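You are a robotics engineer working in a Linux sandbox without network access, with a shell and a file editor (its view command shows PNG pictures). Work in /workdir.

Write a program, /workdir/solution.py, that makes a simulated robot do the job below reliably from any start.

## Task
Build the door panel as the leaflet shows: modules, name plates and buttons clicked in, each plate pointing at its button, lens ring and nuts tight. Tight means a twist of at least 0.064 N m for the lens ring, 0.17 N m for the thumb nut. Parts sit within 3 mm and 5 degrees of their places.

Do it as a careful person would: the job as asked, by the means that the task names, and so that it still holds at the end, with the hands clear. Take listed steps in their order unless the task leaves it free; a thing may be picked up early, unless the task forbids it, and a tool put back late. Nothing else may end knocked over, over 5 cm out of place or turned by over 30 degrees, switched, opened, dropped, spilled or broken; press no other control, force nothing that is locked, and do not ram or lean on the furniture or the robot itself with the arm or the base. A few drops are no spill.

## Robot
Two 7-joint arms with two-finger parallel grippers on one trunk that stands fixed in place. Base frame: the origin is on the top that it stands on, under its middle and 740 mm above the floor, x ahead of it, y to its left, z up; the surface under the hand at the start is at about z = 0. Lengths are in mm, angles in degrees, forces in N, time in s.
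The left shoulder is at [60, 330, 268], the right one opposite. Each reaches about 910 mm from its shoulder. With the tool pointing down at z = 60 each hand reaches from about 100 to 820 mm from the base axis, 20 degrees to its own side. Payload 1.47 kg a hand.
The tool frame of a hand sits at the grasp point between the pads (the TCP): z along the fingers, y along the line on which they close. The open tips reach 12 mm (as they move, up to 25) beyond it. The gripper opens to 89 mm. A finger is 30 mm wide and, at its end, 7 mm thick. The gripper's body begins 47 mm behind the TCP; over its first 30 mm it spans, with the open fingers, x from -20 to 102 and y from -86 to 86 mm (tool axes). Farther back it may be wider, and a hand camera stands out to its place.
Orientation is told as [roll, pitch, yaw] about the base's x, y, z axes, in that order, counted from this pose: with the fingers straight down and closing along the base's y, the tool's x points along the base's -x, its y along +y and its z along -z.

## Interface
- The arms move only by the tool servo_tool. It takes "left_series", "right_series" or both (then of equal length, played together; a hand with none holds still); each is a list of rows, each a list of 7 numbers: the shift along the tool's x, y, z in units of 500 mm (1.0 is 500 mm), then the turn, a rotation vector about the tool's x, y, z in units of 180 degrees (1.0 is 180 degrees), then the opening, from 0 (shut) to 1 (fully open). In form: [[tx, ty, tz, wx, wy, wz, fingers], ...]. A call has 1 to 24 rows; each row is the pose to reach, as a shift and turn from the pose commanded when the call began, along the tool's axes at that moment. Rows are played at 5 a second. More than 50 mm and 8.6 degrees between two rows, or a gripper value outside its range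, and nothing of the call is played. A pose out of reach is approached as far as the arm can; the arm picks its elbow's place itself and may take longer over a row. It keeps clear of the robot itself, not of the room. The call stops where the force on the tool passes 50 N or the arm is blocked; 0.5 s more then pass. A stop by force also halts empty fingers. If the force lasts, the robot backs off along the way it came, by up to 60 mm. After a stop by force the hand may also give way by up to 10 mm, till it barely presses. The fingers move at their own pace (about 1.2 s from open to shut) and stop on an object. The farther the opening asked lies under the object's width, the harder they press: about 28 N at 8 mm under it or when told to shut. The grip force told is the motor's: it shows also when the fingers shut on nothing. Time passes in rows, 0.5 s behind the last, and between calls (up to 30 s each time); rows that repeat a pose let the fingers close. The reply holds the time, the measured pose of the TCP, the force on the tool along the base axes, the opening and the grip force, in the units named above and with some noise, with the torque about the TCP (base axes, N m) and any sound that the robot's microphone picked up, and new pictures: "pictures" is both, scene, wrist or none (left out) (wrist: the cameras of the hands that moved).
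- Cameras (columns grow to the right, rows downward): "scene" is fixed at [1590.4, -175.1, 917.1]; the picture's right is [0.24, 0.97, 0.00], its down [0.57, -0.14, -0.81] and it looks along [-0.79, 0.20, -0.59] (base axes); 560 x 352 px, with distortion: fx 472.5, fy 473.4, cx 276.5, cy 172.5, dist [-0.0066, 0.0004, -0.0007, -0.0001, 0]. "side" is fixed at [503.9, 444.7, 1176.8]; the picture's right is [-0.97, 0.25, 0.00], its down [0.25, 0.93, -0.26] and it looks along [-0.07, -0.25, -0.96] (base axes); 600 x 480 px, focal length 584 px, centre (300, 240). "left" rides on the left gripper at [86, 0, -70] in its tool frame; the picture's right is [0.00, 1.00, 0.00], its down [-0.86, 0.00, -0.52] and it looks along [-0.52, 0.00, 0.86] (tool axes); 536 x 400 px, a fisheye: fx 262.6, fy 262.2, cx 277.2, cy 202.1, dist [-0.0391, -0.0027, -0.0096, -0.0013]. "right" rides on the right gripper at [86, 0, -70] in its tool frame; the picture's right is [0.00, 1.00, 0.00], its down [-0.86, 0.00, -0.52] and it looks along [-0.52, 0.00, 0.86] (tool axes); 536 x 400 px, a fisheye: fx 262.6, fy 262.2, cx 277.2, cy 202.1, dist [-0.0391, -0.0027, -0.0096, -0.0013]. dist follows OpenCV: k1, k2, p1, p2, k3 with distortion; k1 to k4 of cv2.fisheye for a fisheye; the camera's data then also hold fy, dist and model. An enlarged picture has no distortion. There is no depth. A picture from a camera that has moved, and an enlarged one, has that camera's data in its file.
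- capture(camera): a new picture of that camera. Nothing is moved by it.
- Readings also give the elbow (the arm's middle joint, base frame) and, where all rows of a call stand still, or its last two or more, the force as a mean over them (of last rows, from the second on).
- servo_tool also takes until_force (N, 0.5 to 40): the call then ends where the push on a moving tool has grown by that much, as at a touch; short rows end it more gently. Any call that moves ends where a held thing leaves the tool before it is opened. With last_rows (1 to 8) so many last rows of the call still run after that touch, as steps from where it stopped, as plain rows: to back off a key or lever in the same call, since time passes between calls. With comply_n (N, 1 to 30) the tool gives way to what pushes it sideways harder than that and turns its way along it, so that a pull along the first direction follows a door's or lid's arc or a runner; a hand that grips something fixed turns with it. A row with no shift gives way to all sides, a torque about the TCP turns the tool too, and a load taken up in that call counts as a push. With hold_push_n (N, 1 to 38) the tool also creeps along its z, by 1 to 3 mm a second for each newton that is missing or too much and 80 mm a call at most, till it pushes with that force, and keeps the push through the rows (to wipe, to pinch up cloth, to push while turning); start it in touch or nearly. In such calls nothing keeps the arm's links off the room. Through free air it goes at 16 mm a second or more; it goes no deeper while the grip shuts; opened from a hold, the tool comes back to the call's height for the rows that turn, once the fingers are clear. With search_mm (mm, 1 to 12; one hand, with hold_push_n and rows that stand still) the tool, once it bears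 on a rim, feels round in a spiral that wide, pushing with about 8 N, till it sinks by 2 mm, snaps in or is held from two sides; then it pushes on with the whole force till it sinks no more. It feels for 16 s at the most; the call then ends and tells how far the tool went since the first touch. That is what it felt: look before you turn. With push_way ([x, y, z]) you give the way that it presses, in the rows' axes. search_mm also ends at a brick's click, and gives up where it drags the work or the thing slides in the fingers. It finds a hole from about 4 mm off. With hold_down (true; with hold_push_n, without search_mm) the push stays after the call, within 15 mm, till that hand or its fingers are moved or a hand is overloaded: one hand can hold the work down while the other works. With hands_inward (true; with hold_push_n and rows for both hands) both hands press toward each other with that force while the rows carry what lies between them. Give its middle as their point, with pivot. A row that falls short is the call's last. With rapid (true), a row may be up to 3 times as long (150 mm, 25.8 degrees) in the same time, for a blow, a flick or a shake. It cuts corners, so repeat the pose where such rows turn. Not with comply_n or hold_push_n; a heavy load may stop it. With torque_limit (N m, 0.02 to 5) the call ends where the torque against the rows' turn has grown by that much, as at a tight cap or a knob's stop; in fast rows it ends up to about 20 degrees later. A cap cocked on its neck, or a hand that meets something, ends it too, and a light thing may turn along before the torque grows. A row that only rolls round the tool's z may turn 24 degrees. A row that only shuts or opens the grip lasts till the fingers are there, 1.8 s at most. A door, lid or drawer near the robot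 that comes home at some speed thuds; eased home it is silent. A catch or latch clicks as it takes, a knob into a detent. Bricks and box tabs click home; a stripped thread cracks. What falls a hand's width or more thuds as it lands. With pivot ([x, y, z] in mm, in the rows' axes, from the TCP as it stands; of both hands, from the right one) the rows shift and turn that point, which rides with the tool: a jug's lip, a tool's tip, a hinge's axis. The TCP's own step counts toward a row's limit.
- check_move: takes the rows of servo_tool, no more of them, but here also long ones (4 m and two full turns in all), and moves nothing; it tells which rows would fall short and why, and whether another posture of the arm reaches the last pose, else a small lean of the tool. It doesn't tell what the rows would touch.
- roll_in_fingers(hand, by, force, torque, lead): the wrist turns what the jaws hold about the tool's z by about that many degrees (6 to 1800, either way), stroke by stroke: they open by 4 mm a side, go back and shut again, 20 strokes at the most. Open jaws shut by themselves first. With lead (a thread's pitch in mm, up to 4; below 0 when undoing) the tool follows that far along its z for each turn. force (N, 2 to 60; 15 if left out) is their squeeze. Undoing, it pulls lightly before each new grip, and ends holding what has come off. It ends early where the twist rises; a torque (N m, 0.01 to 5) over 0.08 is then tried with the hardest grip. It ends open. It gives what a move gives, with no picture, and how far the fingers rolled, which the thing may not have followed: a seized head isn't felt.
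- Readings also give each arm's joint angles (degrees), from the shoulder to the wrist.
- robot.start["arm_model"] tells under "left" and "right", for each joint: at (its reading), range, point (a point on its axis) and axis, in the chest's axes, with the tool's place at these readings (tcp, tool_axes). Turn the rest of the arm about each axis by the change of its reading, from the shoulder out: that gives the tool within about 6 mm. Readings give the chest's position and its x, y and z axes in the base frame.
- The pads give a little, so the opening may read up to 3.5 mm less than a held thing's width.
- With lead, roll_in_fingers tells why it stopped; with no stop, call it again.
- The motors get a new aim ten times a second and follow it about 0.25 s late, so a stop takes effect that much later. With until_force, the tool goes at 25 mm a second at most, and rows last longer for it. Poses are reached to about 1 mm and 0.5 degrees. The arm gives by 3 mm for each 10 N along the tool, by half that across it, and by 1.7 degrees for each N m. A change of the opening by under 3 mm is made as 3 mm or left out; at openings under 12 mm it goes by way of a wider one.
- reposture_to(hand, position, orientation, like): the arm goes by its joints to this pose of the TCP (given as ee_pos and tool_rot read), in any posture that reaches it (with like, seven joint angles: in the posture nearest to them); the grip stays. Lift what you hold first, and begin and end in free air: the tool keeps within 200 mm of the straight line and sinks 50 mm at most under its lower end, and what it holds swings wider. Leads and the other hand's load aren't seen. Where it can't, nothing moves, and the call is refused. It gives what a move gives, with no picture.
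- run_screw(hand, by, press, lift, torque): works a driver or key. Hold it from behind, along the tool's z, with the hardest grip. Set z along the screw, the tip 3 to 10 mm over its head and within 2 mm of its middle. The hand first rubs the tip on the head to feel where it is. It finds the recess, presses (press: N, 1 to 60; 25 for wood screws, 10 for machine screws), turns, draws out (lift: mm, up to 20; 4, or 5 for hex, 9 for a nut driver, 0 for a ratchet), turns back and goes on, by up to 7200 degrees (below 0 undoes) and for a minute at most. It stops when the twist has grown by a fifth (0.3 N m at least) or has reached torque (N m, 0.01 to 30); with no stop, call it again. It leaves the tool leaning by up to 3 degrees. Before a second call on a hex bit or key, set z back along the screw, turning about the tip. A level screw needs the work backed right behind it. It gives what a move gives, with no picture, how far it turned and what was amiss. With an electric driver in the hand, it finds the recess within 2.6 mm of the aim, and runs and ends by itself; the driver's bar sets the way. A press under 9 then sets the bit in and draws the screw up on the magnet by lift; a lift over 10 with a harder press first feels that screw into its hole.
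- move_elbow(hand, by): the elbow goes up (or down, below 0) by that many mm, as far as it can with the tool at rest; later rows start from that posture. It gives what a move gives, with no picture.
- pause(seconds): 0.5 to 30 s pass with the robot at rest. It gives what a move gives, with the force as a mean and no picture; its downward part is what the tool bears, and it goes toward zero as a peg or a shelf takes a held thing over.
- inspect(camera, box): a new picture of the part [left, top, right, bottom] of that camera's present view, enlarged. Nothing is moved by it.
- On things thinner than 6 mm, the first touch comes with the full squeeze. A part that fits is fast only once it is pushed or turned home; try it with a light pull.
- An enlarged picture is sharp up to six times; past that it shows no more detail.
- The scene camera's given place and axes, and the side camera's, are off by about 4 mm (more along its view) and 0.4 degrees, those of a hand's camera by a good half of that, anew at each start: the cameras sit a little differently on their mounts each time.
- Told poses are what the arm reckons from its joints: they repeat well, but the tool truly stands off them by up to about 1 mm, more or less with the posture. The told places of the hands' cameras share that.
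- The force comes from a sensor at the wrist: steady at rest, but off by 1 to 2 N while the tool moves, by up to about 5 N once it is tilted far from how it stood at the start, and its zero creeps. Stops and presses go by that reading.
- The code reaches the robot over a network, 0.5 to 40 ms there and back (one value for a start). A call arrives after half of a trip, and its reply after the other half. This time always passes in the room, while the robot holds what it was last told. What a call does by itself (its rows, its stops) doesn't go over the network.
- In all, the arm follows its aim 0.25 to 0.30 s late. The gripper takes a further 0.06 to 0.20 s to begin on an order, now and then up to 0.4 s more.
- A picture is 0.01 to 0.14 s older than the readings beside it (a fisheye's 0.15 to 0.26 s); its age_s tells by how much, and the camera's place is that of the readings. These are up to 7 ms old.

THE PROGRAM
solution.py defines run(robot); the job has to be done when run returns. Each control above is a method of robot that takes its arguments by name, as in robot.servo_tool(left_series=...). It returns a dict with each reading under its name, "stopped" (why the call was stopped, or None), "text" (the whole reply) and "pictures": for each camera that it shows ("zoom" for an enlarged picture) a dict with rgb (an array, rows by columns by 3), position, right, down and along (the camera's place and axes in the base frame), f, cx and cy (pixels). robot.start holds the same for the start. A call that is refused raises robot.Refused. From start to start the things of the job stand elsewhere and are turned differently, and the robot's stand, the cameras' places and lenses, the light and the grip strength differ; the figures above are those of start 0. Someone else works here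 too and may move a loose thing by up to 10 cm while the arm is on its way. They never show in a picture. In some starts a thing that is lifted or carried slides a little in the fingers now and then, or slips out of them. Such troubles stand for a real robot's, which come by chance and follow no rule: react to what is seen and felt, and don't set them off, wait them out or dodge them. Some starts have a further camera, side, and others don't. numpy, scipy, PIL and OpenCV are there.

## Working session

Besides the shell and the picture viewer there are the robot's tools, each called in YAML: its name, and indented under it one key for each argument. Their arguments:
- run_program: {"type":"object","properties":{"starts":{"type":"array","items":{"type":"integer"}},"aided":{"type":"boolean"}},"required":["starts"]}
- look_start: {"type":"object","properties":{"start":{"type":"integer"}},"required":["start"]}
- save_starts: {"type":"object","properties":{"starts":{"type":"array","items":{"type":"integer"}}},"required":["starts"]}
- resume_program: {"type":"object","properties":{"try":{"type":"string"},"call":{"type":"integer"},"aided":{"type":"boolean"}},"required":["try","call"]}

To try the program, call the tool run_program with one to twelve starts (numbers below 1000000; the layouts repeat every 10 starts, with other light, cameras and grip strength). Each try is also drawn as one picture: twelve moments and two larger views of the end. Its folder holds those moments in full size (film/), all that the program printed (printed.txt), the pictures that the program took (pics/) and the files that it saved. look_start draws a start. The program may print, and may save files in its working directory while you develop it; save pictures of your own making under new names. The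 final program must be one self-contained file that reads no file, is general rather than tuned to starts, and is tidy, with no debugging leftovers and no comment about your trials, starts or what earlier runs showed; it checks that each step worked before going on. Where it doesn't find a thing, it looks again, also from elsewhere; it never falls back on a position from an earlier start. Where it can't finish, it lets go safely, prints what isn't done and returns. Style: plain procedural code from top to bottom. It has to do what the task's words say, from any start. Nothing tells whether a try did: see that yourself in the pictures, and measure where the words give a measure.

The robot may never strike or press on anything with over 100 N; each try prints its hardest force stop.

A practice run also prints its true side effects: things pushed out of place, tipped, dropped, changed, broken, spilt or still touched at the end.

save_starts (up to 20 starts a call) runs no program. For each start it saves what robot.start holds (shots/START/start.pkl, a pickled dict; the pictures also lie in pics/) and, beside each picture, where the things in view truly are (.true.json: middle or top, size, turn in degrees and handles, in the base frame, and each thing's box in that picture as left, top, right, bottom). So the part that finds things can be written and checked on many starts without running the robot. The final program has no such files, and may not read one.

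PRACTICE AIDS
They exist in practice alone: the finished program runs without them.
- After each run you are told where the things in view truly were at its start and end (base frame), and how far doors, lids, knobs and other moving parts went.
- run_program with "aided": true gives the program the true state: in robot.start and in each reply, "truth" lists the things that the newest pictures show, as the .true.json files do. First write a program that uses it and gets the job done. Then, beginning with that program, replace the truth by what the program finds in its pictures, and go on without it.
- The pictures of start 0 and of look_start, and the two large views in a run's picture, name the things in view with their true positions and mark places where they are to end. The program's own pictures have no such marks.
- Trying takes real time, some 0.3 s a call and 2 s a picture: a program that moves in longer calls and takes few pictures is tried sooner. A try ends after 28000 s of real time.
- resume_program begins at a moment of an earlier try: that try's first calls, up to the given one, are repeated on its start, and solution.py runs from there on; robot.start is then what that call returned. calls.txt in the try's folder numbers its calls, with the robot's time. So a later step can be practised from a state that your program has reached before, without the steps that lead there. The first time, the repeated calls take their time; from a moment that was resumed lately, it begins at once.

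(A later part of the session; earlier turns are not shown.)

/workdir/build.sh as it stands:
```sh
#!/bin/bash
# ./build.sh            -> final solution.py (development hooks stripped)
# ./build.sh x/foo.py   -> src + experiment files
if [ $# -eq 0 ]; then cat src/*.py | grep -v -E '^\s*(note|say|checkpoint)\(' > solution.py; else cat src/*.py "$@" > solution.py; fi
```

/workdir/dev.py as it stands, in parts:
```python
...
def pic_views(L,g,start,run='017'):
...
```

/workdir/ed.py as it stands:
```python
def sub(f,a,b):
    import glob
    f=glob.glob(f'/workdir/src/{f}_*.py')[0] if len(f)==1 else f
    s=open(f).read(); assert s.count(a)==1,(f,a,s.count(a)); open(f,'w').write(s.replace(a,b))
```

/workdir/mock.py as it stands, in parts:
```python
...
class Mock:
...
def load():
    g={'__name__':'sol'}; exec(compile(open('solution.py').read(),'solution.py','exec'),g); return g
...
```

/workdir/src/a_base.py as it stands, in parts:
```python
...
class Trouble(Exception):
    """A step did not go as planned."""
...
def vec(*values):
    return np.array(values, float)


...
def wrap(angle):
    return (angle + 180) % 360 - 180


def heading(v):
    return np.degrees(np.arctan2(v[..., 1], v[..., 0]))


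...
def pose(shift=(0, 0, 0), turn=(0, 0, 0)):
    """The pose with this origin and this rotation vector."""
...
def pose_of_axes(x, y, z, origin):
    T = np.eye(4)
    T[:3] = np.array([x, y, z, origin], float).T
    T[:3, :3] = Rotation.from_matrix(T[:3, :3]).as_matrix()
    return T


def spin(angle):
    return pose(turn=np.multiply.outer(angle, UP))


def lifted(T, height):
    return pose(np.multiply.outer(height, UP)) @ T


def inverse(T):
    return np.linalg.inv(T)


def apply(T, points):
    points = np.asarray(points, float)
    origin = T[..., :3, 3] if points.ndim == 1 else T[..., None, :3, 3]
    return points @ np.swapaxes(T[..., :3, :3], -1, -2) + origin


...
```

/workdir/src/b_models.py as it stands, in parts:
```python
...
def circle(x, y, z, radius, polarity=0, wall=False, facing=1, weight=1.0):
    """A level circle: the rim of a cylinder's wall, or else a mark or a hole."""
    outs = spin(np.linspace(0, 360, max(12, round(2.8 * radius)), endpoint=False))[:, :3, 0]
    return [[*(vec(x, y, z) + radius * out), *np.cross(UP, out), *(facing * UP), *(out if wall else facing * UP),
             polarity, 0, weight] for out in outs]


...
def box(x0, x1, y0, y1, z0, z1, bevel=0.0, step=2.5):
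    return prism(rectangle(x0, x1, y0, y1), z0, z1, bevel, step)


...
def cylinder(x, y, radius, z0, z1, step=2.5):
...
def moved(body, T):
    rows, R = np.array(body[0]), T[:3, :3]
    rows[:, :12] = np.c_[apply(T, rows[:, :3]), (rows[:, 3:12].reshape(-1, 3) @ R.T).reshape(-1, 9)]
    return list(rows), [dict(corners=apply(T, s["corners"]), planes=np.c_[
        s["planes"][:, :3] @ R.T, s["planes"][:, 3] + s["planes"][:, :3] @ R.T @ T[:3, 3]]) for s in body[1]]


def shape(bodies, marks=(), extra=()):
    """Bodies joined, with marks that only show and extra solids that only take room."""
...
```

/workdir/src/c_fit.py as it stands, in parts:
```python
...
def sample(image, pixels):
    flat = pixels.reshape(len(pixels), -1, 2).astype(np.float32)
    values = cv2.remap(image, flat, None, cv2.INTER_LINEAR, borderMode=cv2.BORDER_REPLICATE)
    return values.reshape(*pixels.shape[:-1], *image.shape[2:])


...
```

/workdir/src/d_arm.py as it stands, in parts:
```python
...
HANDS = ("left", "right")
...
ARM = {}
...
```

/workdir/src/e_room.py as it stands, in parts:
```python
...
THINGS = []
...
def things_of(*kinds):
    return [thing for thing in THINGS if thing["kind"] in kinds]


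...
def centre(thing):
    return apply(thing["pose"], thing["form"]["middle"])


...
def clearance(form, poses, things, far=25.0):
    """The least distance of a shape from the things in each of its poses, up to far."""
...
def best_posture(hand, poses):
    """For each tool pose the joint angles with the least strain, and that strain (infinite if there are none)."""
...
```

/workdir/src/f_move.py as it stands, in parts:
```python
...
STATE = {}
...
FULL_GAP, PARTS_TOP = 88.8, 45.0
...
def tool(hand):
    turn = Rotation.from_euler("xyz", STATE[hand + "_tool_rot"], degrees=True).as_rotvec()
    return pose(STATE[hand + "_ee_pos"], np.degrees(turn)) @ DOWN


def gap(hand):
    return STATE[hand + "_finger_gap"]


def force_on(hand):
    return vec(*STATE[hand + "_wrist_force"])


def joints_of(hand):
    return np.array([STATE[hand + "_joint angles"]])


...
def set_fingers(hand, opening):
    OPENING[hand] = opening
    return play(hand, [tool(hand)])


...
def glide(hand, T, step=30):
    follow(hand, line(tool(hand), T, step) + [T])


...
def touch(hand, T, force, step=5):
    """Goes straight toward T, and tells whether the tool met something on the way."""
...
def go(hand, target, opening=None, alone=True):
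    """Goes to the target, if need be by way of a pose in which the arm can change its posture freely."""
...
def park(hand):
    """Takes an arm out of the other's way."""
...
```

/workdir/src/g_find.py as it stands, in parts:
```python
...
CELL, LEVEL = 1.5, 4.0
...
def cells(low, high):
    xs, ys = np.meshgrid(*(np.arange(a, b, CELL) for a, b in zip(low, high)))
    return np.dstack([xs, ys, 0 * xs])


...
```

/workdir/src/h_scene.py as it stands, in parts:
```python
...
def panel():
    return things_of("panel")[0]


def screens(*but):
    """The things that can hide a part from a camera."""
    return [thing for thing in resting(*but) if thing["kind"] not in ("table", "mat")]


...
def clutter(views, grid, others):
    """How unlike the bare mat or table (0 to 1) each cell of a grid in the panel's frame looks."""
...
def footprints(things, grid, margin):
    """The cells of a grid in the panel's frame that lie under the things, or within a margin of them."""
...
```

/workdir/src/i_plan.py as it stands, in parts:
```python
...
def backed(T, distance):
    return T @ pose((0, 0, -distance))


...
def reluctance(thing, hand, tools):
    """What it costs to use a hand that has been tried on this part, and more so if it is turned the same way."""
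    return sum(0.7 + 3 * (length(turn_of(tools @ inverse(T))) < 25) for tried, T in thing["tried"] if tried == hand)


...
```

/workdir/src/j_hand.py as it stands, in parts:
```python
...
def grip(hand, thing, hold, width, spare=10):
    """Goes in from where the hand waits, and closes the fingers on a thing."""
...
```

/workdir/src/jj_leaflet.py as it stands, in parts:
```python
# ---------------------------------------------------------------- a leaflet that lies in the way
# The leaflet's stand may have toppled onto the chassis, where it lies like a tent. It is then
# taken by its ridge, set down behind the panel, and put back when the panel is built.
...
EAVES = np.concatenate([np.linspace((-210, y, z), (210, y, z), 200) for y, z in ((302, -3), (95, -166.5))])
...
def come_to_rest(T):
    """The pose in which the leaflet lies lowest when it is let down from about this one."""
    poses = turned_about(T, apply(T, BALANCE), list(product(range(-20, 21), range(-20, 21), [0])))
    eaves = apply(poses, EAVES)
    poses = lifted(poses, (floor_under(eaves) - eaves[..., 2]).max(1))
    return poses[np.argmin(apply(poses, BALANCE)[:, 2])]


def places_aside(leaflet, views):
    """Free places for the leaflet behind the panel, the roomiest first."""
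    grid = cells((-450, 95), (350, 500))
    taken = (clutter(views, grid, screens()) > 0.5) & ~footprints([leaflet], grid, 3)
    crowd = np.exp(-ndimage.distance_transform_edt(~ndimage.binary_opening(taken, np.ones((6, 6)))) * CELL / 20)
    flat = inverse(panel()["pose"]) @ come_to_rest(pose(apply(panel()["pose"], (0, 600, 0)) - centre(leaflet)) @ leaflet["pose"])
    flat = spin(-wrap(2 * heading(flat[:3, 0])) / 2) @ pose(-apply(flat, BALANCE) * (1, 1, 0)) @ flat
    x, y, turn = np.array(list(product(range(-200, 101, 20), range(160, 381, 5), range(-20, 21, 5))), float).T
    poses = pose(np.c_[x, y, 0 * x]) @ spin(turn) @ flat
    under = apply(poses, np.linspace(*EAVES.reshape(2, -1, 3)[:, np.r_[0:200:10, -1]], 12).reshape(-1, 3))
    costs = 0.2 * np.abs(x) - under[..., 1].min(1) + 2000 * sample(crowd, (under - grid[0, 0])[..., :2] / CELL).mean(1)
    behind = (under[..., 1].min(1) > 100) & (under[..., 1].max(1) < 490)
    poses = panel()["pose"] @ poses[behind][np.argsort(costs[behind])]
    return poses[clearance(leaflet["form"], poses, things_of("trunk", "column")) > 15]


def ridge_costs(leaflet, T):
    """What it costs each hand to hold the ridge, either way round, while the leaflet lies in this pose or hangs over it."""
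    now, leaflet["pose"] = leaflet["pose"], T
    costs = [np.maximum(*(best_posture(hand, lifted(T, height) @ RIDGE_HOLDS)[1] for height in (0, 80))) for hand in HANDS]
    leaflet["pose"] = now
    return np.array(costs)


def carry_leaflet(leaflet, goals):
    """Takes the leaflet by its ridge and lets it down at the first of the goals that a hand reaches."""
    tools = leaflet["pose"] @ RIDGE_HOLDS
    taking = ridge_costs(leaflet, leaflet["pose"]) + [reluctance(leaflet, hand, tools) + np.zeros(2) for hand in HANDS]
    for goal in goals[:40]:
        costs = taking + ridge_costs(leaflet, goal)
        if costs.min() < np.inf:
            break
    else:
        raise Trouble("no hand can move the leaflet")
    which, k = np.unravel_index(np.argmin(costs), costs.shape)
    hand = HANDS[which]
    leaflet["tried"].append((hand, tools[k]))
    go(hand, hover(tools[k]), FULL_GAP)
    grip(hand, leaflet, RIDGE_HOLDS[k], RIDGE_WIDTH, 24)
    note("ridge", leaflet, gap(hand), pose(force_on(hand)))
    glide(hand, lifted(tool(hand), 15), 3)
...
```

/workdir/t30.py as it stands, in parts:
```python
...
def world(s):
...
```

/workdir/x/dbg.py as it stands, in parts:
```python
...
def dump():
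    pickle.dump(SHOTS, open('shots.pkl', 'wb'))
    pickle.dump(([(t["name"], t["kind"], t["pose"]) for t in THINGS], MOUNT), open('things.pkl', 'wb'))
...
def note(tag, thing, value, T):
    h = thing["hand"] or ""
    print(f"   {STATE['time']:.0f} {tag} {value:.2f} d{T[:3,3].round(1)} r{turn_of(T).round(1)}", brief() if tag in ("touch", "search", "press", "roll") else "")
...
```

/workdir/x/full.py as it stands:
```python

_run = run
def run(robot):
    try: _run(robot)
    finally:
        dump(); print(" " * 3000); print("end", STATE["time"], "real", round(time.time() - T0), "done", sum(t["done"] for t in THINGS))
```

```bash
cd /workdir; cat t51.py; cat t30.py | head -40; cat t35.py; cat mock.py
```

```text
from t30 import *
ims=[]
for s in (5,8):
    L,g=world(s); keep=L.THINGS[:]; V=pic_views(L,g,30+s); L.THINGS[:]=[t for t in keep if t['kind'] not in L.RESTS or t['kind']=='panel']
    P=L.panel()['pose']; lf=L.things_of('leaflet')[0]; t0=time.time()
    G=L.places_aside(lf,V); print(len(G),time.time()-t0); print((L.inverse(P)@G[0]).round(2)[:3]); print('eaves z',L.apply(lf['pose'],L.EAVES[[0,199,200,399]])[:,2].round(), L.apply(G[0],L.EAVES[[0,199,200,399]])[:,2].round())
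    R=L.come_to_rest(lf['pose']); print('rest',(R-lf['pose'])[:3,3].round(1),L.turn_of(R@L.inverse(lf['pose'])).round(1))
    for T in (lf['pose'],G[0]):
        for h in L.HANDS: print(h,L.polar(h,T@L.RIDGE_HOLDS).round().tolist(),L.best_posture(h,T@L.RIDGE_HOLDS)[1].round(1),L.best_posture(h,L.lifted(T,80)@L.RIDGE_HOLDS)[1].round(1))
    grid=L.cells((-450,-200),(450,550)); c=L.clutter(V,grid,L.screens()); im=cv2.cvtColor((c*255).astype(np.uint8),cv2.COLOR_GRAY2BGR)
    for t in keep+[dict(lf,pose=G[0])]:
        if t['kind']!='table':
            for b in t['form']['solids']: cv2.polylines(im,[cv2.convexHull(((L.apply(L.inverse(P)@t['pose'],b['corners'])-grid[0,0])[:,:2]/L.CELL).astype(np.int32))],True,(0,0,255) if any(t is k for k in keep) else (0,255,0),1)
    ims.append(im[::-1])
cv2.imwrite('v/a.png',np.hstack(ims))
# offline planning through the whole job, from truth-like poses
from dev import *
import sys,time,os
VERB=os.environ.get('V')
np.set_printoptions(suppress=True,linewidth=200)
def world(s):
    L,g=lib(); S=pickle.load(open(f'shots/{s%10}/start.pkl','rb'))
    class R: pass
    R.start=S; g['begin'](R); lf,P=pickle.load(open('scene0.pkl','rb'))[30+s%10]
    L.add_thing('leaflet','leaflet',lf); L.add_thing('panel','panel',P); L.add_thing('mat','mat',P)
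    known={31:'019',32:'020',34:'020',36:'020',37:'020',39:'020'}.get(30+s%10)
    th=pickle.load(open(f'runs/{known}_start{30+s%10}/things.pkl','rb'))[0] if known else []
    for x in layout(s):
        name=KIND[x['name'].split()[0]]; kind=name.split()[-1]; form=L.SHAPES[kind]; c=np.array(x['centre'])
        T=L.pose(c)@L.spin(x['yaw'])@L.pose(-form['middle'])
        if x['tilt']>2:
            seen=[T for n,k,T in th if n==name and L.length(L.apply(T,form['middle'])-c)<4]
            if seen: T=seen[0]
            elif x['tilt']<45: T=L.propped(form,T)
            elif kind=='rail': T=L.pose(c)@L.spin(x['yaw'])@L.pose(turn=(-90,0,0))@L.pose(-form['middle'])
            elif kind=='plate': T=L.pose(c)@L.spin(x['yaw']-90)@L.pose(turn=(0,90,0))@L.pose(-form['middle'])
        T=L.lifted(T,-min(L.clearance(form,T[None],[t])[0] for t in L.things_of('table','mat')))
        L.add_thing(name,kind,T)
    return L,g
if __name__=='__main__':
  for s in map(int,sys.argv[1:]):
    L,g=world(s); P=L.panel()['pose']; pose,spin=L.pose,L.spin
    if s%10 in(5,8): L.THINGS[:]=[t for t in L.THINGS if t['kind']!='leaflet']
    steps=[(k,[pose((x,0,12))],3) for k,x in L.BAYS.items()]+[('ring',[pose((-101,0,42))],1)]+[(c+' plate',[pose((x,L.PLATE_Y,30))],1) for c,x in L.ROWS.items()]
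    two=lambda T:[T,spin(180)@T]
    steps+=[('button',[pose((x,L.BUTTON_Y,30))],1) for x in L.ROWS.values()]+[('rail',two(pose((0,35,30))),0)]*2+[('block',two(pose((144,0,30))),4)]*2+[('nut',two(pose((144,0,50))),0)]*2
    print('==',s); T00=time.time()
    for name,seats,rest in steps:
        kind=name.split()[-1]; t0=time.time()
        seats=[P@S for S in seats if not any(t['done'] and t['kind']==kind and L.length(t['pose'][:3,3]-(P@S)[:3,3])<3 for t in L.THINGS)]
        goals=np.concatenate([L.alike(kind,L.lifted(S,rest)) for S in seats])
        ths=[t for t in L.THINGS if t['name']==name and not t['done']]
        def say(tag,p):
            A,B=p['start']@p['hold'],p['goal']@p['hold']; h=p['hand']; tip=L.apply(p['hold'],(0,0,L.tip_reach(p['width'])))
            if VERB or tag or p['cost']>4 or abs(L.best_posture(h,A[None])[0][0,2])>90: print(f"{tag}{name:12} {h[0]} c{p['cost']:.1f} w{p['width']} tip{tip.round(1)} A{L.polar(h,A).round().astype(int)} q3 {L.best_posture(h,A[None])[0][0,2]:.0f} B{L.polar(h,B).round().astype(int)[3:]} {time.time()-t0:.1f}s")
# whole job on the kinematic mock, vision stubbed
from t30 import *
from mock import Mock
for s in map(int,sys.argv[1:]):
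    L,g=world(s); m=Mock(g,s%10); L.STATE['robot']=m; t0=time.time(); print('==',s)
    if s%10 in(5,8): L.THINGS[:]=[t for t in L.THINGS if t['kind']!='leaflet']
    g['note']=lambda *a:0
    def say(p):
        m.width[p['hand']]=p['width']
        if VERB: print(p['thing']['name'],p['hand'],round(p['cost'],1),round(m.t),m.calls,round(time.time()-t0))
    g['say']=say
    for f in('confirm','measure','check_seat'): g[f]=lambda *a:0
    g['seat_view']=lambda *a:0; g['panel_seen']=lambda *a:L.panel()['pose']
    def drag_free(t):
        h,A,B=L.plan_drag(t); print('   drag',t['name'],h); L.go(h,L.hover(A),0); L.glide(h,A); L.glide(h,B); L.glide(h,L.hover(B)); t['pose']=L.pose((B-A)[:3,3])@t['pose']
    g['drag_free']=drag_free
    lg=g['let_go']
    def let_go(h): m.width[h]=0; lg(h)
    g['let_go']=let_go
    rp=g['reposture']
    def reposture(h,T,q):
        if VERB: print('    reposture',h,L.joints_of(h)[0].round(),q.round())
        rp(h,T,q)
    g['reposture']=reposture
    for h in L.HANDS:
        rp(h,L.ARM[h]['home'],L.ARM[h]['parked'][0])
    try: L.build(); [L.park(h) for h in L.HANDS]
    except L.Trouble as e: print('FAILED',e)
    print('  sim',round(m.t),'calls',m.calls,'cpu',round(time.time()-t0))
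import pickle,numpy as np
class Mock:
    class Refused(Exception): pass
    def __init__(s,g,start):
        s.g=g; s.start=pickle.load(open(f'shots/{start}/start.pkl','rb')); s.q={h:np.array([s.start[h+'_joint angles']]) for h in('left','right')}
        s.gap={h:88.8 for h in s.q}; s.t=0; s.calls=0; s.width={h:0 for h in s.q}; s.minease=99
    def T(s,h): return s.g['forward'](h,s.q[h])[2][0]
    def reply(s,text='',stopped=None,**k):
        g=s.g; r=dict(time=round(s.t,1),text=text,stopped=stopped,pictures={}); s.calls+=1
        for h in s.q:
            T=s.T(h); r[h+'_ee_pos']=T[:3,3].round(1).tolist(); r[h+'_tool_rot']=g['Rotation'].from_matrix((T@g['DOWN'])[:3,:3]).as_euler('xyz',degrees=True).round(1).tolist()
            r[h+'_joint angles']=s.q[h][0].round(1).tolist(); r[h+'_finger_gap']=s.gap[h]; r[h+'_wrist_force']=[0,0,0]; r[h+'_ft_torque']=[0,0,0]; r[h+'_grasp_force']=0
        r.update(k); return r
    def servo_tool(s,left_series=None,right_series=None,**o):
        g=s.g
        for h,rows in(('left',left_series),('right',right_series)):
            if not rows: continue
            assert 1<=len(rows)<=24,len(rows)
            T0=s.T(h); last=np.eye(4)
            for r in np.array(rows):
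                D=g['pose'](r[:3]*500,r[3:6]*180); E=g['inverse'](last)@D; last=D; w=g['turn_of'](E)
                assert np.linalg.norm(E[:3,3])<=50 and (np.linalg.norm(w)<=8.6 or (np.linalg.norm(w[:2])<.5 and abs(w[2])<=24.01)),(E,w)
                s.q[h],m=g['solve'](h,(T0@D)[None],s.q[h],np.ones(7),6); s.gap[h]=max(r[6]*88.8,s.width[h] if r[6]*88.8<s.width[h]-2 and s.gap[h]>=s.width[h] else 0); s.t+=.2
                e=g['arm_ease'](h,s.q[h],m)[0]
                if e<-8: print('   MOCK ease',h,round(e),s.q[h].round())
        s.t+=.5
        return s.reply('snap' if len(left_series or right_series)==2 else '')
    def roll_in_fingers(s,hand,**k): s.gap[hand]+=8; s.t+=60; return s.reply('rose to the torque')
    def check_move(s,**k): return s.reply('every row is in reach')
    def move_elbow(s,**k): return s.reply()
    def pause(s,**k): return s.reply()
    def reposture_to(s,hand,position,orientation,like): s.q[hand]=np.array([like]); s.t+=2; return s.reply()
    def inspect(s,camera,box):
        assert 0<=box[0]<box[2]<=536 and 0<=box[1]<box[3]<=400,box
        L=s.start['pictures'][camera]; f=L['f']; a=(np.array(box,float).reshape(2,2)-(L['cx'],L['cy']))/f; a=np.tan(a); F=536/(a[1]-a[0]).mean()
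        return s.reply(pictures={'zoom':dict(rgb=np.zeros((536,536,3),np.uint8),f=F,cx=-a[0,0]*F,cy=-a[0,1]*F)})
def load():
    g={'__name__':'sol'}; exec(compile(open('solution.py').read(),'solution.py','exec'),g); return g
if __name__=='__main__':
    import sys
    g=load(); m=Mock(g,int(sys.argv[1])); g['run'](m); print(m.t,m.calls)
```

```bash
cd /workdir; ./build.sh x/dbg.py x/full.py; cat > t52.py <<'EOF'
from t30 import *
from itertools import product
for s in (5,8):
    L,g=world(s); P=L.panel()['pose']; lf=L.things_of('leaflet')[0]; pose,vec=L.pose,L.vec
    b=vec(0,.866,-.5)
    H=[]
    for end in (1,-1):
        for roll in (1,-1):
            z=vec(-end,0,0); y=roll*b
            H.append(L.pose_of_axes(np.cross(y,z),y,z,vec(end*(210-20),.58,-3)+12.2*b))
    H=np.array(H); home=lf['pose'].copy()
    def costs(T,verbose=False):
        lf['pose']=T; out=[]
        for h in L.HANDS:
            r=[L.best_posture(h,X) for X in (T@H,L.backed(T@H,70),L.lifted(T@H,100))]
            out.append(np.max([c for q,c in r],0))
            if verbose:
                for k in range(4): print('  ',h,k,(T@H[k])[:3,3].round(),[round(c[k],1) for q,c in r],r[0][0][k].round())
        lf['pose']=home
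        return np.array(out)
    print('==',s); c0=costs(home,True)
    flat=L.inverse(P)@L.come_to_rest(pose(L.apply(P,(0,600,0))-L.centre(lf))@home)
    flat=L.spin(-L.wrap(2*L.heading(flat[:3,0]))/2)@pose(-L.apply(flat,L.BALANCE)*(1,1,0))@flat
    cloth=dict(form=L.shape([L.box(-560,-300,320,550,-8,80,step=10)]),pose=P)
    C=np.array(list(product(range(-240,101,20),range(160,381,10),range(-50,51,10))),float)
    G=P@pose(C*(1,1,0))@L.spin(C[:,2])@flat
    parts=[t for t in L.THINGS if t['kind'] not in('table','mat','leaflet')]
    ok=(L.clearance(lf['form'],G,parts+[cloth])>12)&(L.apply(L.inverse(P)@G,L.EAVES)[...,1].min(1)>90)
    print(ok.sum())
    for c,T in zip(C[ok],G[ok]):
        k=costs(T)+c0
        if k.min()<np.inf: print(c,k.round(1).tolist())
EOF
python3 t52.py 2>&1 | awk 'NR<12 || /==/ || /^   / || NR%4==0' | head -120
```

```text
== 5
   left 0 [325. -63. 215.] [np.float64(0.0), np.float64(inf), np.float64(0.0)] [  85.    8.    0.  144. -102.   84.   84.]
   left 1 [325. -63. 215.] [np.float64(inf), np.float64(inf), np.float64(inf)] [0. 0. 0. 0. 0. 0. 0.]
   left 2 [ 701. -122.  216.] [np.float64(inf), np.float64(inf), np.float64(inf)] [0. 0. 0. 0. 0. 0. 0.]
   left 3 [ 701. -122.  216.] [np.float64(inf), np.float64(inf), np.float64(inf)] [0. 0. 0. 0. 0. 0. 0.]
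   right 0 [325. -63. 215.] [np.float64(inf), np.float64(inf), np.float64(inf)] [0. 0. 0. 0. 0. 0. 0.]
   right 1 [325. -63. 215.] [np.float64(0.0), np.float64(inf), np.float64(0.0)] [ 87.   1.   0. 154. -85.  92.  44.]
   right 2 [ 701. -122.  216.] [np.float64(inf), np.float64(inf), np.float64(inf)] [0. 0. 0. 0. 0. 0. 0.]
   right 3 [ 701. -122.  216.] [np.float64(inf), np.float64(inf), np.float64(inf)] [0. 0. 0. 0. 0. 0. 0.]
46
== 8
   left 0 [379.  29. 208.] [np.float64(inf), np.float64(inf), np.float64(inf)] [0. 0. 0. 0. 0. 0. 0.]
   left 1 [379.  29. 208.] [np.float64(0.0), np.float64(0.0), np.float64(0.0)] [ 14.   0.   0. 157. 111.  82. -55.]
   left 2 [ 439. -346.  210.] [np.float64(inf), np.float64(inf), np.float64(inf)] [0. 0. 0. 0. 0. 0. 0.]
   left 3 [ 439. -346.  210.] [np.float64(inf), np.float64(inf), np.float64(inf)] [0. 0. 0. 0. 0. 0. 0.]
   right 0 [379.  29. 208.] [np.float64(2.2), np.float64(inf), np.float64(2.8)] [  69.   68.    0.   47.  -54.  142. -151.]
   right 1 [379.  29. 208.] [np.float64(0.5), np.float64(inf), np.float64(0.5)] [ 69.  68.   0.  47. -54. 142.  29.]
   right 2 [ 439. -346.  210.] [np.float64(0.0), np.float64(0.0), np.float64(0.0)] [-35.  29.   0. 112.  53. 115. -47.]
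   right 3 [ 439. -346.  210.] [np.float64(inf), np.float64(1.0), np.float64(inf)] [0. 0. 0. 0. 0. 0. 0.]
57
[-80. 220. -10.] [[inf, inf, inf, inf], [inf, inf, 0.7, inf]]
[-60. 210. -10.] [[inf, inf, inf, inf], [inf, inf, 0.0, inf]]
[-60. 250. -20.] [[inf, inf, inf, inf], [inf, inf, 0.0, inf]]
[-40. 220. -10.] [[inf, inf, inf, inf], [inf, inf, 0.0, inf]]
[-40. 240. -10.] [[inf, inf, inf, inf], [inf, inf, 0.0, inf]]
[-20. 210. -10.] [[inf, inf, inf, inf], [inf, inf, 0.0, inf]]
[-20. 230. -10.] [[inf, inf, inf, inf], [inf, inf, 0.0, inf]]
[  0. 200.   0.] [[inf, inf, inf, inf], [inf, inf, 0.0, inf]]
[  0. 220. -10.] [[inf, inf, inf, inf], [inf, inf, 0.0, inf]]
[  0. 230.   0.] [[inf, inf, inf, inf], [inf, inf, 0.0, inf]]
[ 20. 210.   0.] [[inf, inf, inf, inf], [inf, inf, 0.0, inf]]
```

```bash
cd /workdir; cat > t53.py <<'EOF'
from t30 import *
L,g=world(5); ims=[]
for s,cam in ((5,'scene'),(8,'scene'),(0,'side'),(0,'scene')):
    S=pickle.load(open(f'shots/{s}/start.pkl','rb')); p=S['pictures'][cam]
    E=L.pose_of_axes(p['right'],p['down'],p['along'],p['position'])
    def pr(X):
        l=L.apply(L.inverse(E),X); return (l[...,:2]/l[...,2:]*p['f']+(p['cx'],p['cy']))
    c=pr(np.array([[-60,0,200.]]))[0]; k=4
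    im=cv2.warpAffine(p['rgb'][...,::-1].copy(),np.array([[k,0,250-k*c[0]],[0,k,300-k*c[1]]]),(500,600),flags=cv2.INTER_CUBIC)
    for x in (0,-100,-200):
        for z in range(0,501,100):
            u=(pr(np.array([[x,0,z*1.]]))[0]-c)*k+(250,300); cv2.circle(im,tuple(u.astype(int)),3,{0:(0,0,255),-100:(0,255,0),-200:(255,255,0)}[x],-1)
    ims.append(im); print(cam,np.round(p['position']))
cv2.imwrite('v/a.png',np.hstack(ims))
EOF
python3 t53.py
```

```text
scene [1068.  351.  809.]
scene [ 651.  937. 1130.]
side [ 504.  445. 1177.]
scene [1590. -175.  917.]
```

View /workdir/v/a.png

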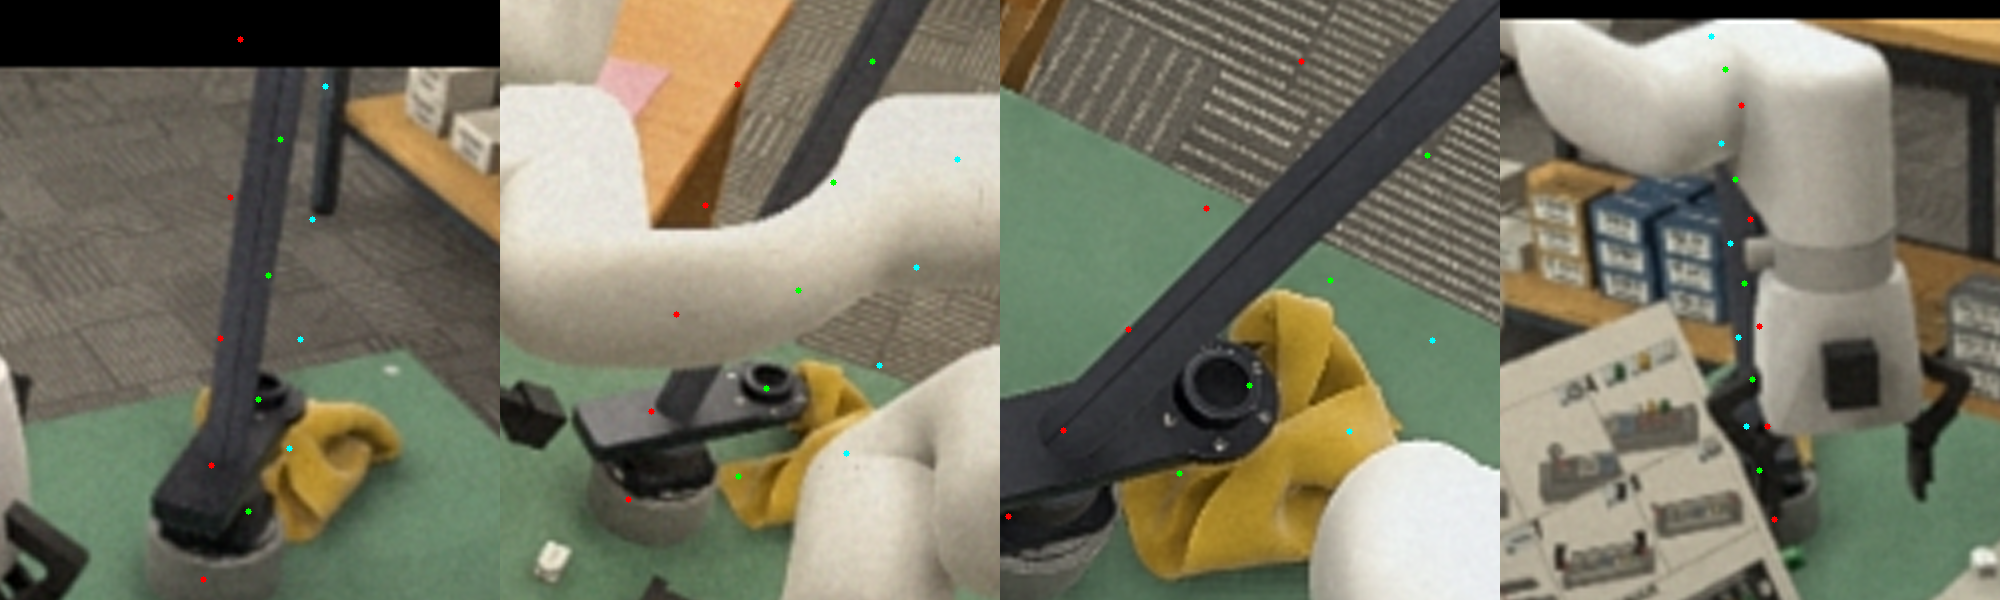

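```bash
cd /workdir; cat > t54.py <<'EOF'
from t30 import *
L,g=world(5); ims=[]
mast=L.moved(L.box(-15,15,-15,15,0,700,step=10),L.pose((-16,0,80),(0,-14,0)))
for s,cam in ((5,'scene'),(8,'scene'),(0,'side'),(3,'scene')):
    S=pickle.load(open(f'shots/{s}/start.pkl','rb')); p=S['pictures'][cam]
    E=L.pose_of_axes(p['right'],p['down'],p['along'],p['position'])
    def pr(X):
        l=L.apply(L.inverse(E),X); return (l[...,:2]/l[...,2:]*p['f']+(p['cx'],p['cy']))
    c=pr(np.array([[-60,0,260.]]))[0]; k=3
    im=cv2.warpAffine(p['rgb'][...,::-1].copy(),np.array([[k,0,200-k*c[0]],[0,k,250-k*c[1]]]),(400,500),flags=cv2.INTER_CUBIC)
    for u in (pr(np.array(mast[0])[:,:3])-c)*k+(200,250): cv2.circle(im,tuple(u.astype(int)),1,(0,0,255),-1)
    ims.append(im)
cv2.imwrite('v/a.png',np.hstack(ims))
EOF
python3 t54.py
```

```text
(no output)
```

View /workdir/v/a.png

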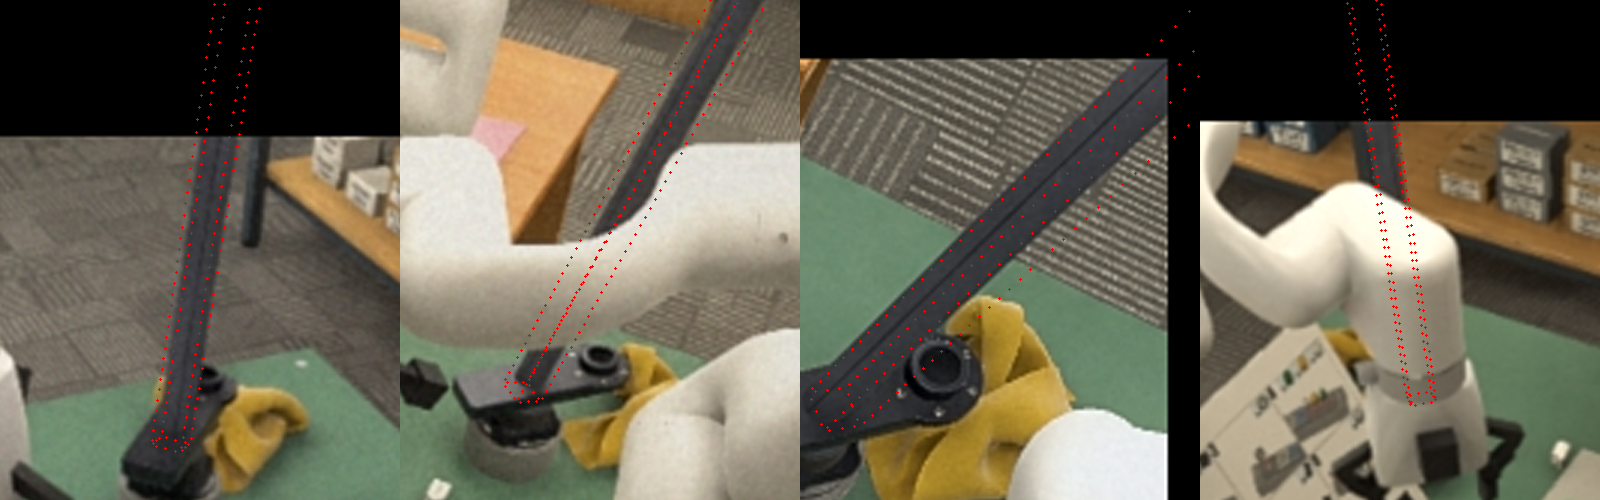

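```bash
cd /workdir; python3 - <<'EOF'
from ed import sub
sub('b','''box(-260, -35, -35, 35, 90, 700, step=20),
                    cylinder(0, 0, 50, 0, 60, 100)]),''','''cylinder(0, 0, 50, 0, 60, 100),
                    moved(box(-17, 17, -18, 18, 0, 800, step=15), pose((-21, 0, 80), (0, -12, 0)))]),''')
EOF
./build.sh x/dbg.py x/full.py; sed -i 's/L.backed(T@H,70)/L.backed(T@H,40)/; s/range(-50,51,10)/range(-60,61,5)/; s/\[round(c\[k\],1) for/[round(float(c[k]),1) for/' t52.py; python3 t52.py 2>&1 | awk '/==/ || /^   / || NR%3==0' | head -90
```

```text
== 5
   left 0 [325. -63. 215.] [0.0, 0.7, 0.0] [  85.    8.    0.  144. -102.   84.   84.]
   left 1 [325. -63. 215.] [inf, inf, inf] [0. 0. 0. 0. 0. 0. 0.]
   left 2 [ 701. -122.  216.] [inf, inf, inf] [0. 0. 0. 0. 0. 0. 0.]
   left 3 [ 701. -122.  216.] [inf, inf, inf] [0. 0. 0. 0. 0. 0. 0.]
   right 0 [325. -63. 215.] [inf, inf, inf] [0. 0. 0. 0. 0. 0. 0.]
   right 1 [325. -63. 215.] [0.0, 0.7, 0.0] [ 87.   1.   0. 154. -85.  92.  44.]
   right 2 [ 701. -122.  216.] [inf, inf, inf] [0. 0. 0. 0. 0. 0. 0.]
   right 3 [ 701. -122.  216.] [inf, inf, inf] [0. 0. 0. 0. 0. 0. 0.]
[-120.  270.  -25.] [[inf, inf, inf, inf], [inf, 0.7, inf, inf]]
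[-100.  250.  -15.] [[inf, inf, inf, inf], [inf, 0.7, inf, inf]]
[-100.  260.  -15.] [[inf, inf, inf, inf], [inf, 0.7, inf, inf]]
[-80. 250. -20.] [[inf, inf, inf, inf], [inf, 0.7, inf, inf]]
[-80. 260. -20.] [[inf, inf, inf, inf], [inf, 0.7, inf, inf]]
[-60. 200.   5.] [[2.5, inf, inf, inf], [inf, 0.7, inf, inf]]
[-60. 250. -20.] [[inf, inf, inf, inf], [inf, 2.6, inf, inf]]
[-40. 220.   5.] [[2.3, inf, inf, inf], [inf, 1.2, inf, inf]]
[-40. 230.   5.] [[2.0, inf, inf, inf], [inf, 1.5, inf, inf]]
[-20. 230.   5.] [[2.4, inf, inf, inf], [inf, 1.0, inf, inf]]
[ 20. 220.  10.] [[1.9, inf, inf, inf], [inf, 1.4, inf, inf]]
[ 40. 220.  10.] [[1.9, inf, inf, inf], [inf, 1.4, inf, inf]]
[ 40. 230.  15.] [[2.3, inf, inf, inf], [inf, inf, inf, inf]]
[ 60. 230.  15.] [[2.0, inf, inf, inf], [inf, inf, inf, inf]]
[ 80. 240.  10.] [[1.1, inf, inf, inf], [inf, 1.4, inf, inf]]
== 8
   left 0 [379.  29. 208.] [inf, inf, inf] [0. 0. 0. 0. 0. 0. 0.]
   left 1 [379.  29. 208.] [0.0, 0.0, 0.0] [ 14.   0.   0. 157. 111.  82. -55.]
   left 2 [ 439. -346.  210.] [inf, inf, inf] [0. 0. 0. 0. 0. 0. 0.]
   left 3 [ 439. -346.  210.] [inf, inf, inf] [0. 0. 0. 0. 0. 0. 0.]
   right 0 [379.  29. 208.] [2.2, inf, 2.8] [  69.   68.    0.   47.  -54.  142. -151.]
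   right 1 [379.  29. 208.] [0.5, inf, 0.5] [ 69.  68.   0.  47. -54. 142.  29.]
   right 2 [ 439. -346.  210.] [0.0, 0.0, 0.0] [-35.  29.   0. 112.  53. 115. -47.]
   right 3 [ 439. -346.  210.] [inf, 1.0, inf] [0. 0. 0. 0. 0. 0. 0.]
[-120.  260.  -25.] [[inf, 0.6, inf, inf], [inf, inf, 0.0, inf]]
[-100.  240.  -15.] [[inf, inf, inf, inf], [inf, inf, 0.0, inf]]
[-100.  260.  -25.] [[inf, 1.7, inf, inf], [inf, inf, 0.0, inf]]
[-80. 210. -10.] [[inf, inf, inf, inf], [inf, inf, 0.0, inf]]
[-80. 220.  -5.] [[inf, inf, inf, inf], [inf, inf, 0.0, inf]]
[-80. 230.  -5.] [[inf, inf, inf, inf], [inf, inf, 0.0, inf]]
[-80. 240.  -5.] [[inf, inf, inf, inf], [inf, inf, 0.0, inf]]
[-60. 190.   0.] [[inf, inf, inf, inf], [inf, inf, 1.4, inf]]
[-60. 210. -10.] [[inf, inf, inf, inf], [inf, inf, 0.0, inf]]
[-60. 220. -10.] [[inf, inf, inf, inf], [inf, inf, 0.0, inf]]
[-60. 220.   5.] [[inf, inf, inf, inf], [inf, inf, 2.1, inf]]
[-60. 230.  -5.] [[inf, inf, inf, inf], [inf, inf, 0.0, inf]]
[-60. 240. -10.] [[inf, inf, inf, inf], [inf, inf, 0.0, inf]]
[-40. 180.   0.] [[inf, inf, inf, inf], [inf, inf, 0.0, inf]]
[-40. 200.   0.] [[inf, inf, inf, inf], [inf, inf, 0.0, inf]]
[-40. 210.  -5.] [[inf, inf, inf, inf], [inf, inf, 0.0, inf]]
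[-40. 220. -10.] [[inf, inf, inf, inf], [inf, inf, 0.0, inf]]
[-40. 220.   5.] [[inf, inf, inf, inf], [inf, inf, 0.0, inf]]
[-40. 230.  -5.] [[inf, inf, inf, inf], [inf, inf, 0.0, inf]]
[-40. 240. -10.] [[inf, inf, inf, inf], [inf, inf, 0.0, inf]]
[-20. 180.   0.] [[inf, inf, inf, inf], [inf, inf, 0.0, inf]]
[-20. 200.   0.] [[inf, inf, inf, inf], [inf, inf, 0.0, inf]]
[-20. 210.  -5.] [[inf, inf, inf, inf], [inf, inf, 0.0, inf]]
[-20. 210.  10.] [[inf, inf, inf, inf], [inf, inf, 0.5, inf]]
[-20. 220.   0.] [[inf, inf, inf, inf], [inf, inf, 0.0, inf]]
[-20. 230. -15.] [[inf, inf, inf, inf], [inf, inf, 0.0, inf]]
[-20. 230.   0.] [[inf, inf, inf, inf], [inf, inf, 0.0, inf]]
[  0. 200.  -5.] [[inf, inf, inf, inf], [inf, inf, 0.0, inf]]
[  0. 210. -10.] [[inf, inf, inf, inf], [inf, inf, 0.0, inf]]
[  0. 210.   5.] [[inf, inf, inf, inf], [inf, inf, 0.0, inf]]
[  0. 220.  -5.] [[inf, inf, inf, inf], [inf, inf, 0.0, inf]]
[  0. 220.  10.] [[inf, inf, inf, inf], [inf, inf, 0.0, inf]]
[  0. 230.  -5.] [[inf, inf, inf, inf], [inf, inf, 0.0, inf]]
[ 20. 180.   0.] [[inf, inf, inf, inf], [inf, inf, 0.0, inf]]
[ 20. 200.   5.] [[inf, inf, inf, inf], [inf, inf, 0.0, inf]]
[ 20. 210.  10.] [[inf, inf, inf, inf], [inf, inf, 0.0, inf]]
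[ 20. 230.   0.] [[inf, inf, inf, inf], [inf, inf, 0.0, inf]]
```

```bash
cd /workdir; python3 - <<'EOF'
s=open('src/jj_leaflet.py').read()
a=s.index('# The leaflet\'s stand may'); b=s.index('EAVES =')
s=s[:a]+'''# The leaflet's stand may have toppled onto the chassis, where it lies like a tent. A level hand then
# takes it by an end of its ridge, one finger inside, and sets it down behind the panel for the while.

RIDGE_WIDTH, BALANCE = 30, vec(0, 104, -40)
RIDGE_HOLDS = np.concatenate([pose((0, 11.2, -9.1), (-30, 0, 0)) @ pose((-192 * end, 0, 0), (0, 90 * end, 0)) @ spin([0, 180])
                              for end in (1, -1)])
'''+s[b:]
a=s.index('def places_aside')
s=s[:a]+'''def places_aside(leaflet, views):
    """Free places for the leaflet behind the panel, the roomiest first."""
    grid = cells((-450, 95), (350, 500))
    taken = (clutter(views, grid, screens()) > 0.5) & ~footprints([leaflet], grid, 3)
    crowd = np.exp(-ndimage.distance_transform_edt(~ndimage.binary_opening(taken, np.ones((6, 6)))) * CELL / 20)
    flat = inverse(panel()["pose"]) @ come_to_rest(pose(apply(panel()["pose"], (0, 600, 0)) - centre(leaflet)) @ leaflet["pose"])
    flat = spin(-wrap(2 * heading(flat[:3, 0])) / 2) @ pose(-apply(flat, BALANCE) * (1, 1, 0)) @ flat
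    x, y, turn = np.array(list(product(range(-200, 101, 20), range(160, 381, 10), range(-20, 21, 5))), float).T
    poses = pose(np.c_[x, y, 0 * x]) @ spin(turn) @ flat
    under = apply(poses, np.linspace(*EAVES.reshape(2, -1, 3)[:, np.r_[0:200:10, -1]], 12).reshape(-1, 3))
    costs = 0.2 * np.abs(x) - under[..., 1].min(1) + 2000 * sample(crowd, (under - grid[0, 0])[..., :2] / CELL).mean(1)
    behind = (under[..., 1].min(1) > 100) & (under[..., 1].max(1) < 490)
    poses = panel()["pose"] @ poses[behind][np.argsort(costs[behind])]
    return poses[clearance(leaflet["form"], poses, things_of("trunk", "column")) > 15]


def ridge_costs(leaflet, T):
    """What each hold on the ridge costs each hand, while the leaflet lies in this pose or hangs over it."""
    now, leaflet["pose"], tools = leaflet["pose"], T, T @ RIDGE_HOLDS
    costs = [np.maximum(*(best_posture(hand, way)[1] for way in (backed(tools, 40), lifted(tools, 100)))) for hand in HANDS]
    leaflet["pose"] = now
    return np.array(costs)


def carry_leaflet(leaflet, goals):
    """Takes the leaflet by its ridge and lets it down at the first of the goals that a hand reaches."""
    tools = leaflet["pose"] @ RIDGE_HOLDS
    taking = ridge_costs(leaflet, leaflet["pose"]) + [reluctance(leaflet, hand, tools) + np.zeros(4) for hand in HANDS]
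    for goal in goals[:100]:
        costs = taking + ridge_costs(leaflet, goal)
        if costs.min() < np.inf:
            break
    else:
        raise Trouble("no hand can move the leaflet")
    which, k = np.unravel_index(np.argmin(costs), costs.shape)
    hand = HANDS[which]
    leaflet["tried"].append((hand, tools[k]))
    go(hand, backed(tools[k], 40), FULL_GAP)
    grip(hand, leaflet, RIDGE_HOLDS[k], RIDGE_WIDTH, 20)
    note("ridge", leaflet, gap(hand), pose(force_on(hand)))
    glide(hand, lifted(tool(hand), 30), 4)
    note("ridge", leaflet, gap(hand), pose(force_on(hand)))
    glide(hand, lifted(tool(hand), 70), 8)
    note("ridge", leaflet, gap(hand), pose(force_on(hand)))
    go(hand, lifted(goal, 100) @ leaflet["hold"])
    note("ridge", leaflet, gap(hand), pose(force_on(hand)))
    glide(hand, lifted(goal, 40) @ leaflet["hold"], 8)
    touch(hand, lifted(goal, -10) @ leaflet["hold"], 6, 2.5)
    note("touch", leaflet, gap(hand), inverse(goal) @ leaflet["pose"])
    leaflet.update(hand=None, pose=goal)
    set_fingers(hand, FULL_GAP)
    glide(hand, backed(tool(hand), 40), 15)
'''
open('src/jj_leaflet.py','w').write(s)
EOF
./build.sh x/dbg.py x/full.py
cat > t55.py <<'EOF'
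# leaflet carry on the mock, then the whole job, then back
from t30 import *
from mock import Mock
for s in map(int,sys.argv[1:]):
    L,g=world(s); m=Mock(g,s%10); L.STATE['robot']=m; t0=time.time(); print('==',s)
    keep=L.THINGS[:]; V=pic_views(L,g,30+s); L.THINGS[:]=[t for t in keep if t['kind'] not in L.RESTS or t['kind']=='panel']
    P=L.panel()['pose']; lf=L.things_of('leaflet')[0]; G=L.places_aside(lf,V); home=lf['pose']
    pickle.dump(G,open(f'goals{s}.pkl','wb'))
    g['note']=lambda tag,t,v,T: print('  ',tag,round(m.t),t['hand'],L.joints_of(t['hand']).round()) if t['hand'] and t['kind']=='leaflet' else 0
    rp=g['reposture']
    def reposture(h,T,q):
        print('    reposture',h,L.joints_of(h)[0].round(),q.round()); rp(h,T,q)
    g['reposture']=reposture
    for h in L.HANDS: rp(h,L.ARM[h]['home'],L.ARM[h]['parked'][0])
    m.width=dict.fromkeys(L.HANDS,30)
    L.carry_leaflet(lf,G); print(L.apply(L.inverse(P)@lf['pose'],L.EAVES[[0,199,200,399]]).round(), m.t, time.time()-t0)
    pickle.dump(lf['pose'],open(f'aside{s}.pkl','wb'))
    for h in L.HANDS: L.park(h)
    print('parked',m.t)
    L.carry_leaflet(lf,[home])
    for h in L.HANDS: L.park(h)
    print('parked',m.t)
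EOF
python3 t55.py 5 2>&1 | tail -30; python3 t55.py 8 2>&1 | tail -30
```

```text
== 5
Traceback (most recent call last):
  File "src/f_move.py", line 13, in order
    reply = getattr(STATE["robot"], control)(**arguments)
            ~~~~~~~^^^^^^^^^^^^^^^^^^^^^^^^^
AttributeError: type object 'R' has no attribute 'reposture_to'

During handling of the above exception, another exception occurred:

Traceback (most recent call last):
  File "/workdir/t55.py", line 14, in <module>
    for h in L.HANDS: rp(h,L.ARM[h]['home'],L.ARM[h]['parked'][0])
                      ~~^^^^^^^^^^^^^^^^^^^^^^^^^^^^^^^^^^^^^^^^^^
  File "src/f_move.py", line 108, in reposture
    order("reposture_to", hand=hand, position=T[:3, 3].tolist(), orientation=angles.tolist(), like=joints.tolist())
    ~~~~~^^^^^^^^^^^^^^^^^^^^^^^^^^^^^^^^^^^^^^^^^^^^^^^^^^^^^^^^^^^^^^^^^^^^^^^^^^^^^^^^^^^^^^^^^^^^^^^^^^^^^^^^^^
  File "src/f_move.py", line 14, in order
    except STATE["robot"].Refused as refusal:
           ^^^^^^^^^^^^^^^^^^^^^^
AttributeError: type object 'R' has no attribute 'Refused'
== 8
Traceback (most recent call last):
  File "src/f_move.py", line 13, in order
    reply = getattr(STATE["robot"], control)(**arguments)
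            ~~~~~~~^^^^^^^^^^^^^^^^^^^^^^^^^
AttributeError: type object 'R' has no attribute 'reposture_to'

During handling of the above exception, another exception occurred:

Traceback (most recent call last):
  File "/workdir/t55.py", line 14, in <module>
    for h in L.HANDS: rp(h,L.ARM[h]['home'],L.ARM[h]['parked'][0])
                      ~~^^^^^^^^^^^^^^^^^^^^^^^^^^^^^^^^^^^^^^^^^^
  File "src/f_move.py", line 108, in reposture
    order("reposture_to", hand=hand, position=T[:3, 3].tolist(), orientation=angles.tolist(), like=joints.tolist())
    ~~~~~^^^^^^^^^^^^^^^^^^^^^^^^^^^^^^^^^^^^^^^^^^^^^^^^^^^^^^^^^^^^^^^^^^^^^^^^^^^^^^^^^^^^^^^^^^^^^^^^^^^^^^^^^^
  File "src/f_move.py", line 14, in order
    except STATE["robot"].Refused as refusal:
           ^^^^^^^^^^^^^^^^^^^^^^
AttributeError: type object 'R' has no attribute 'Refused'
```

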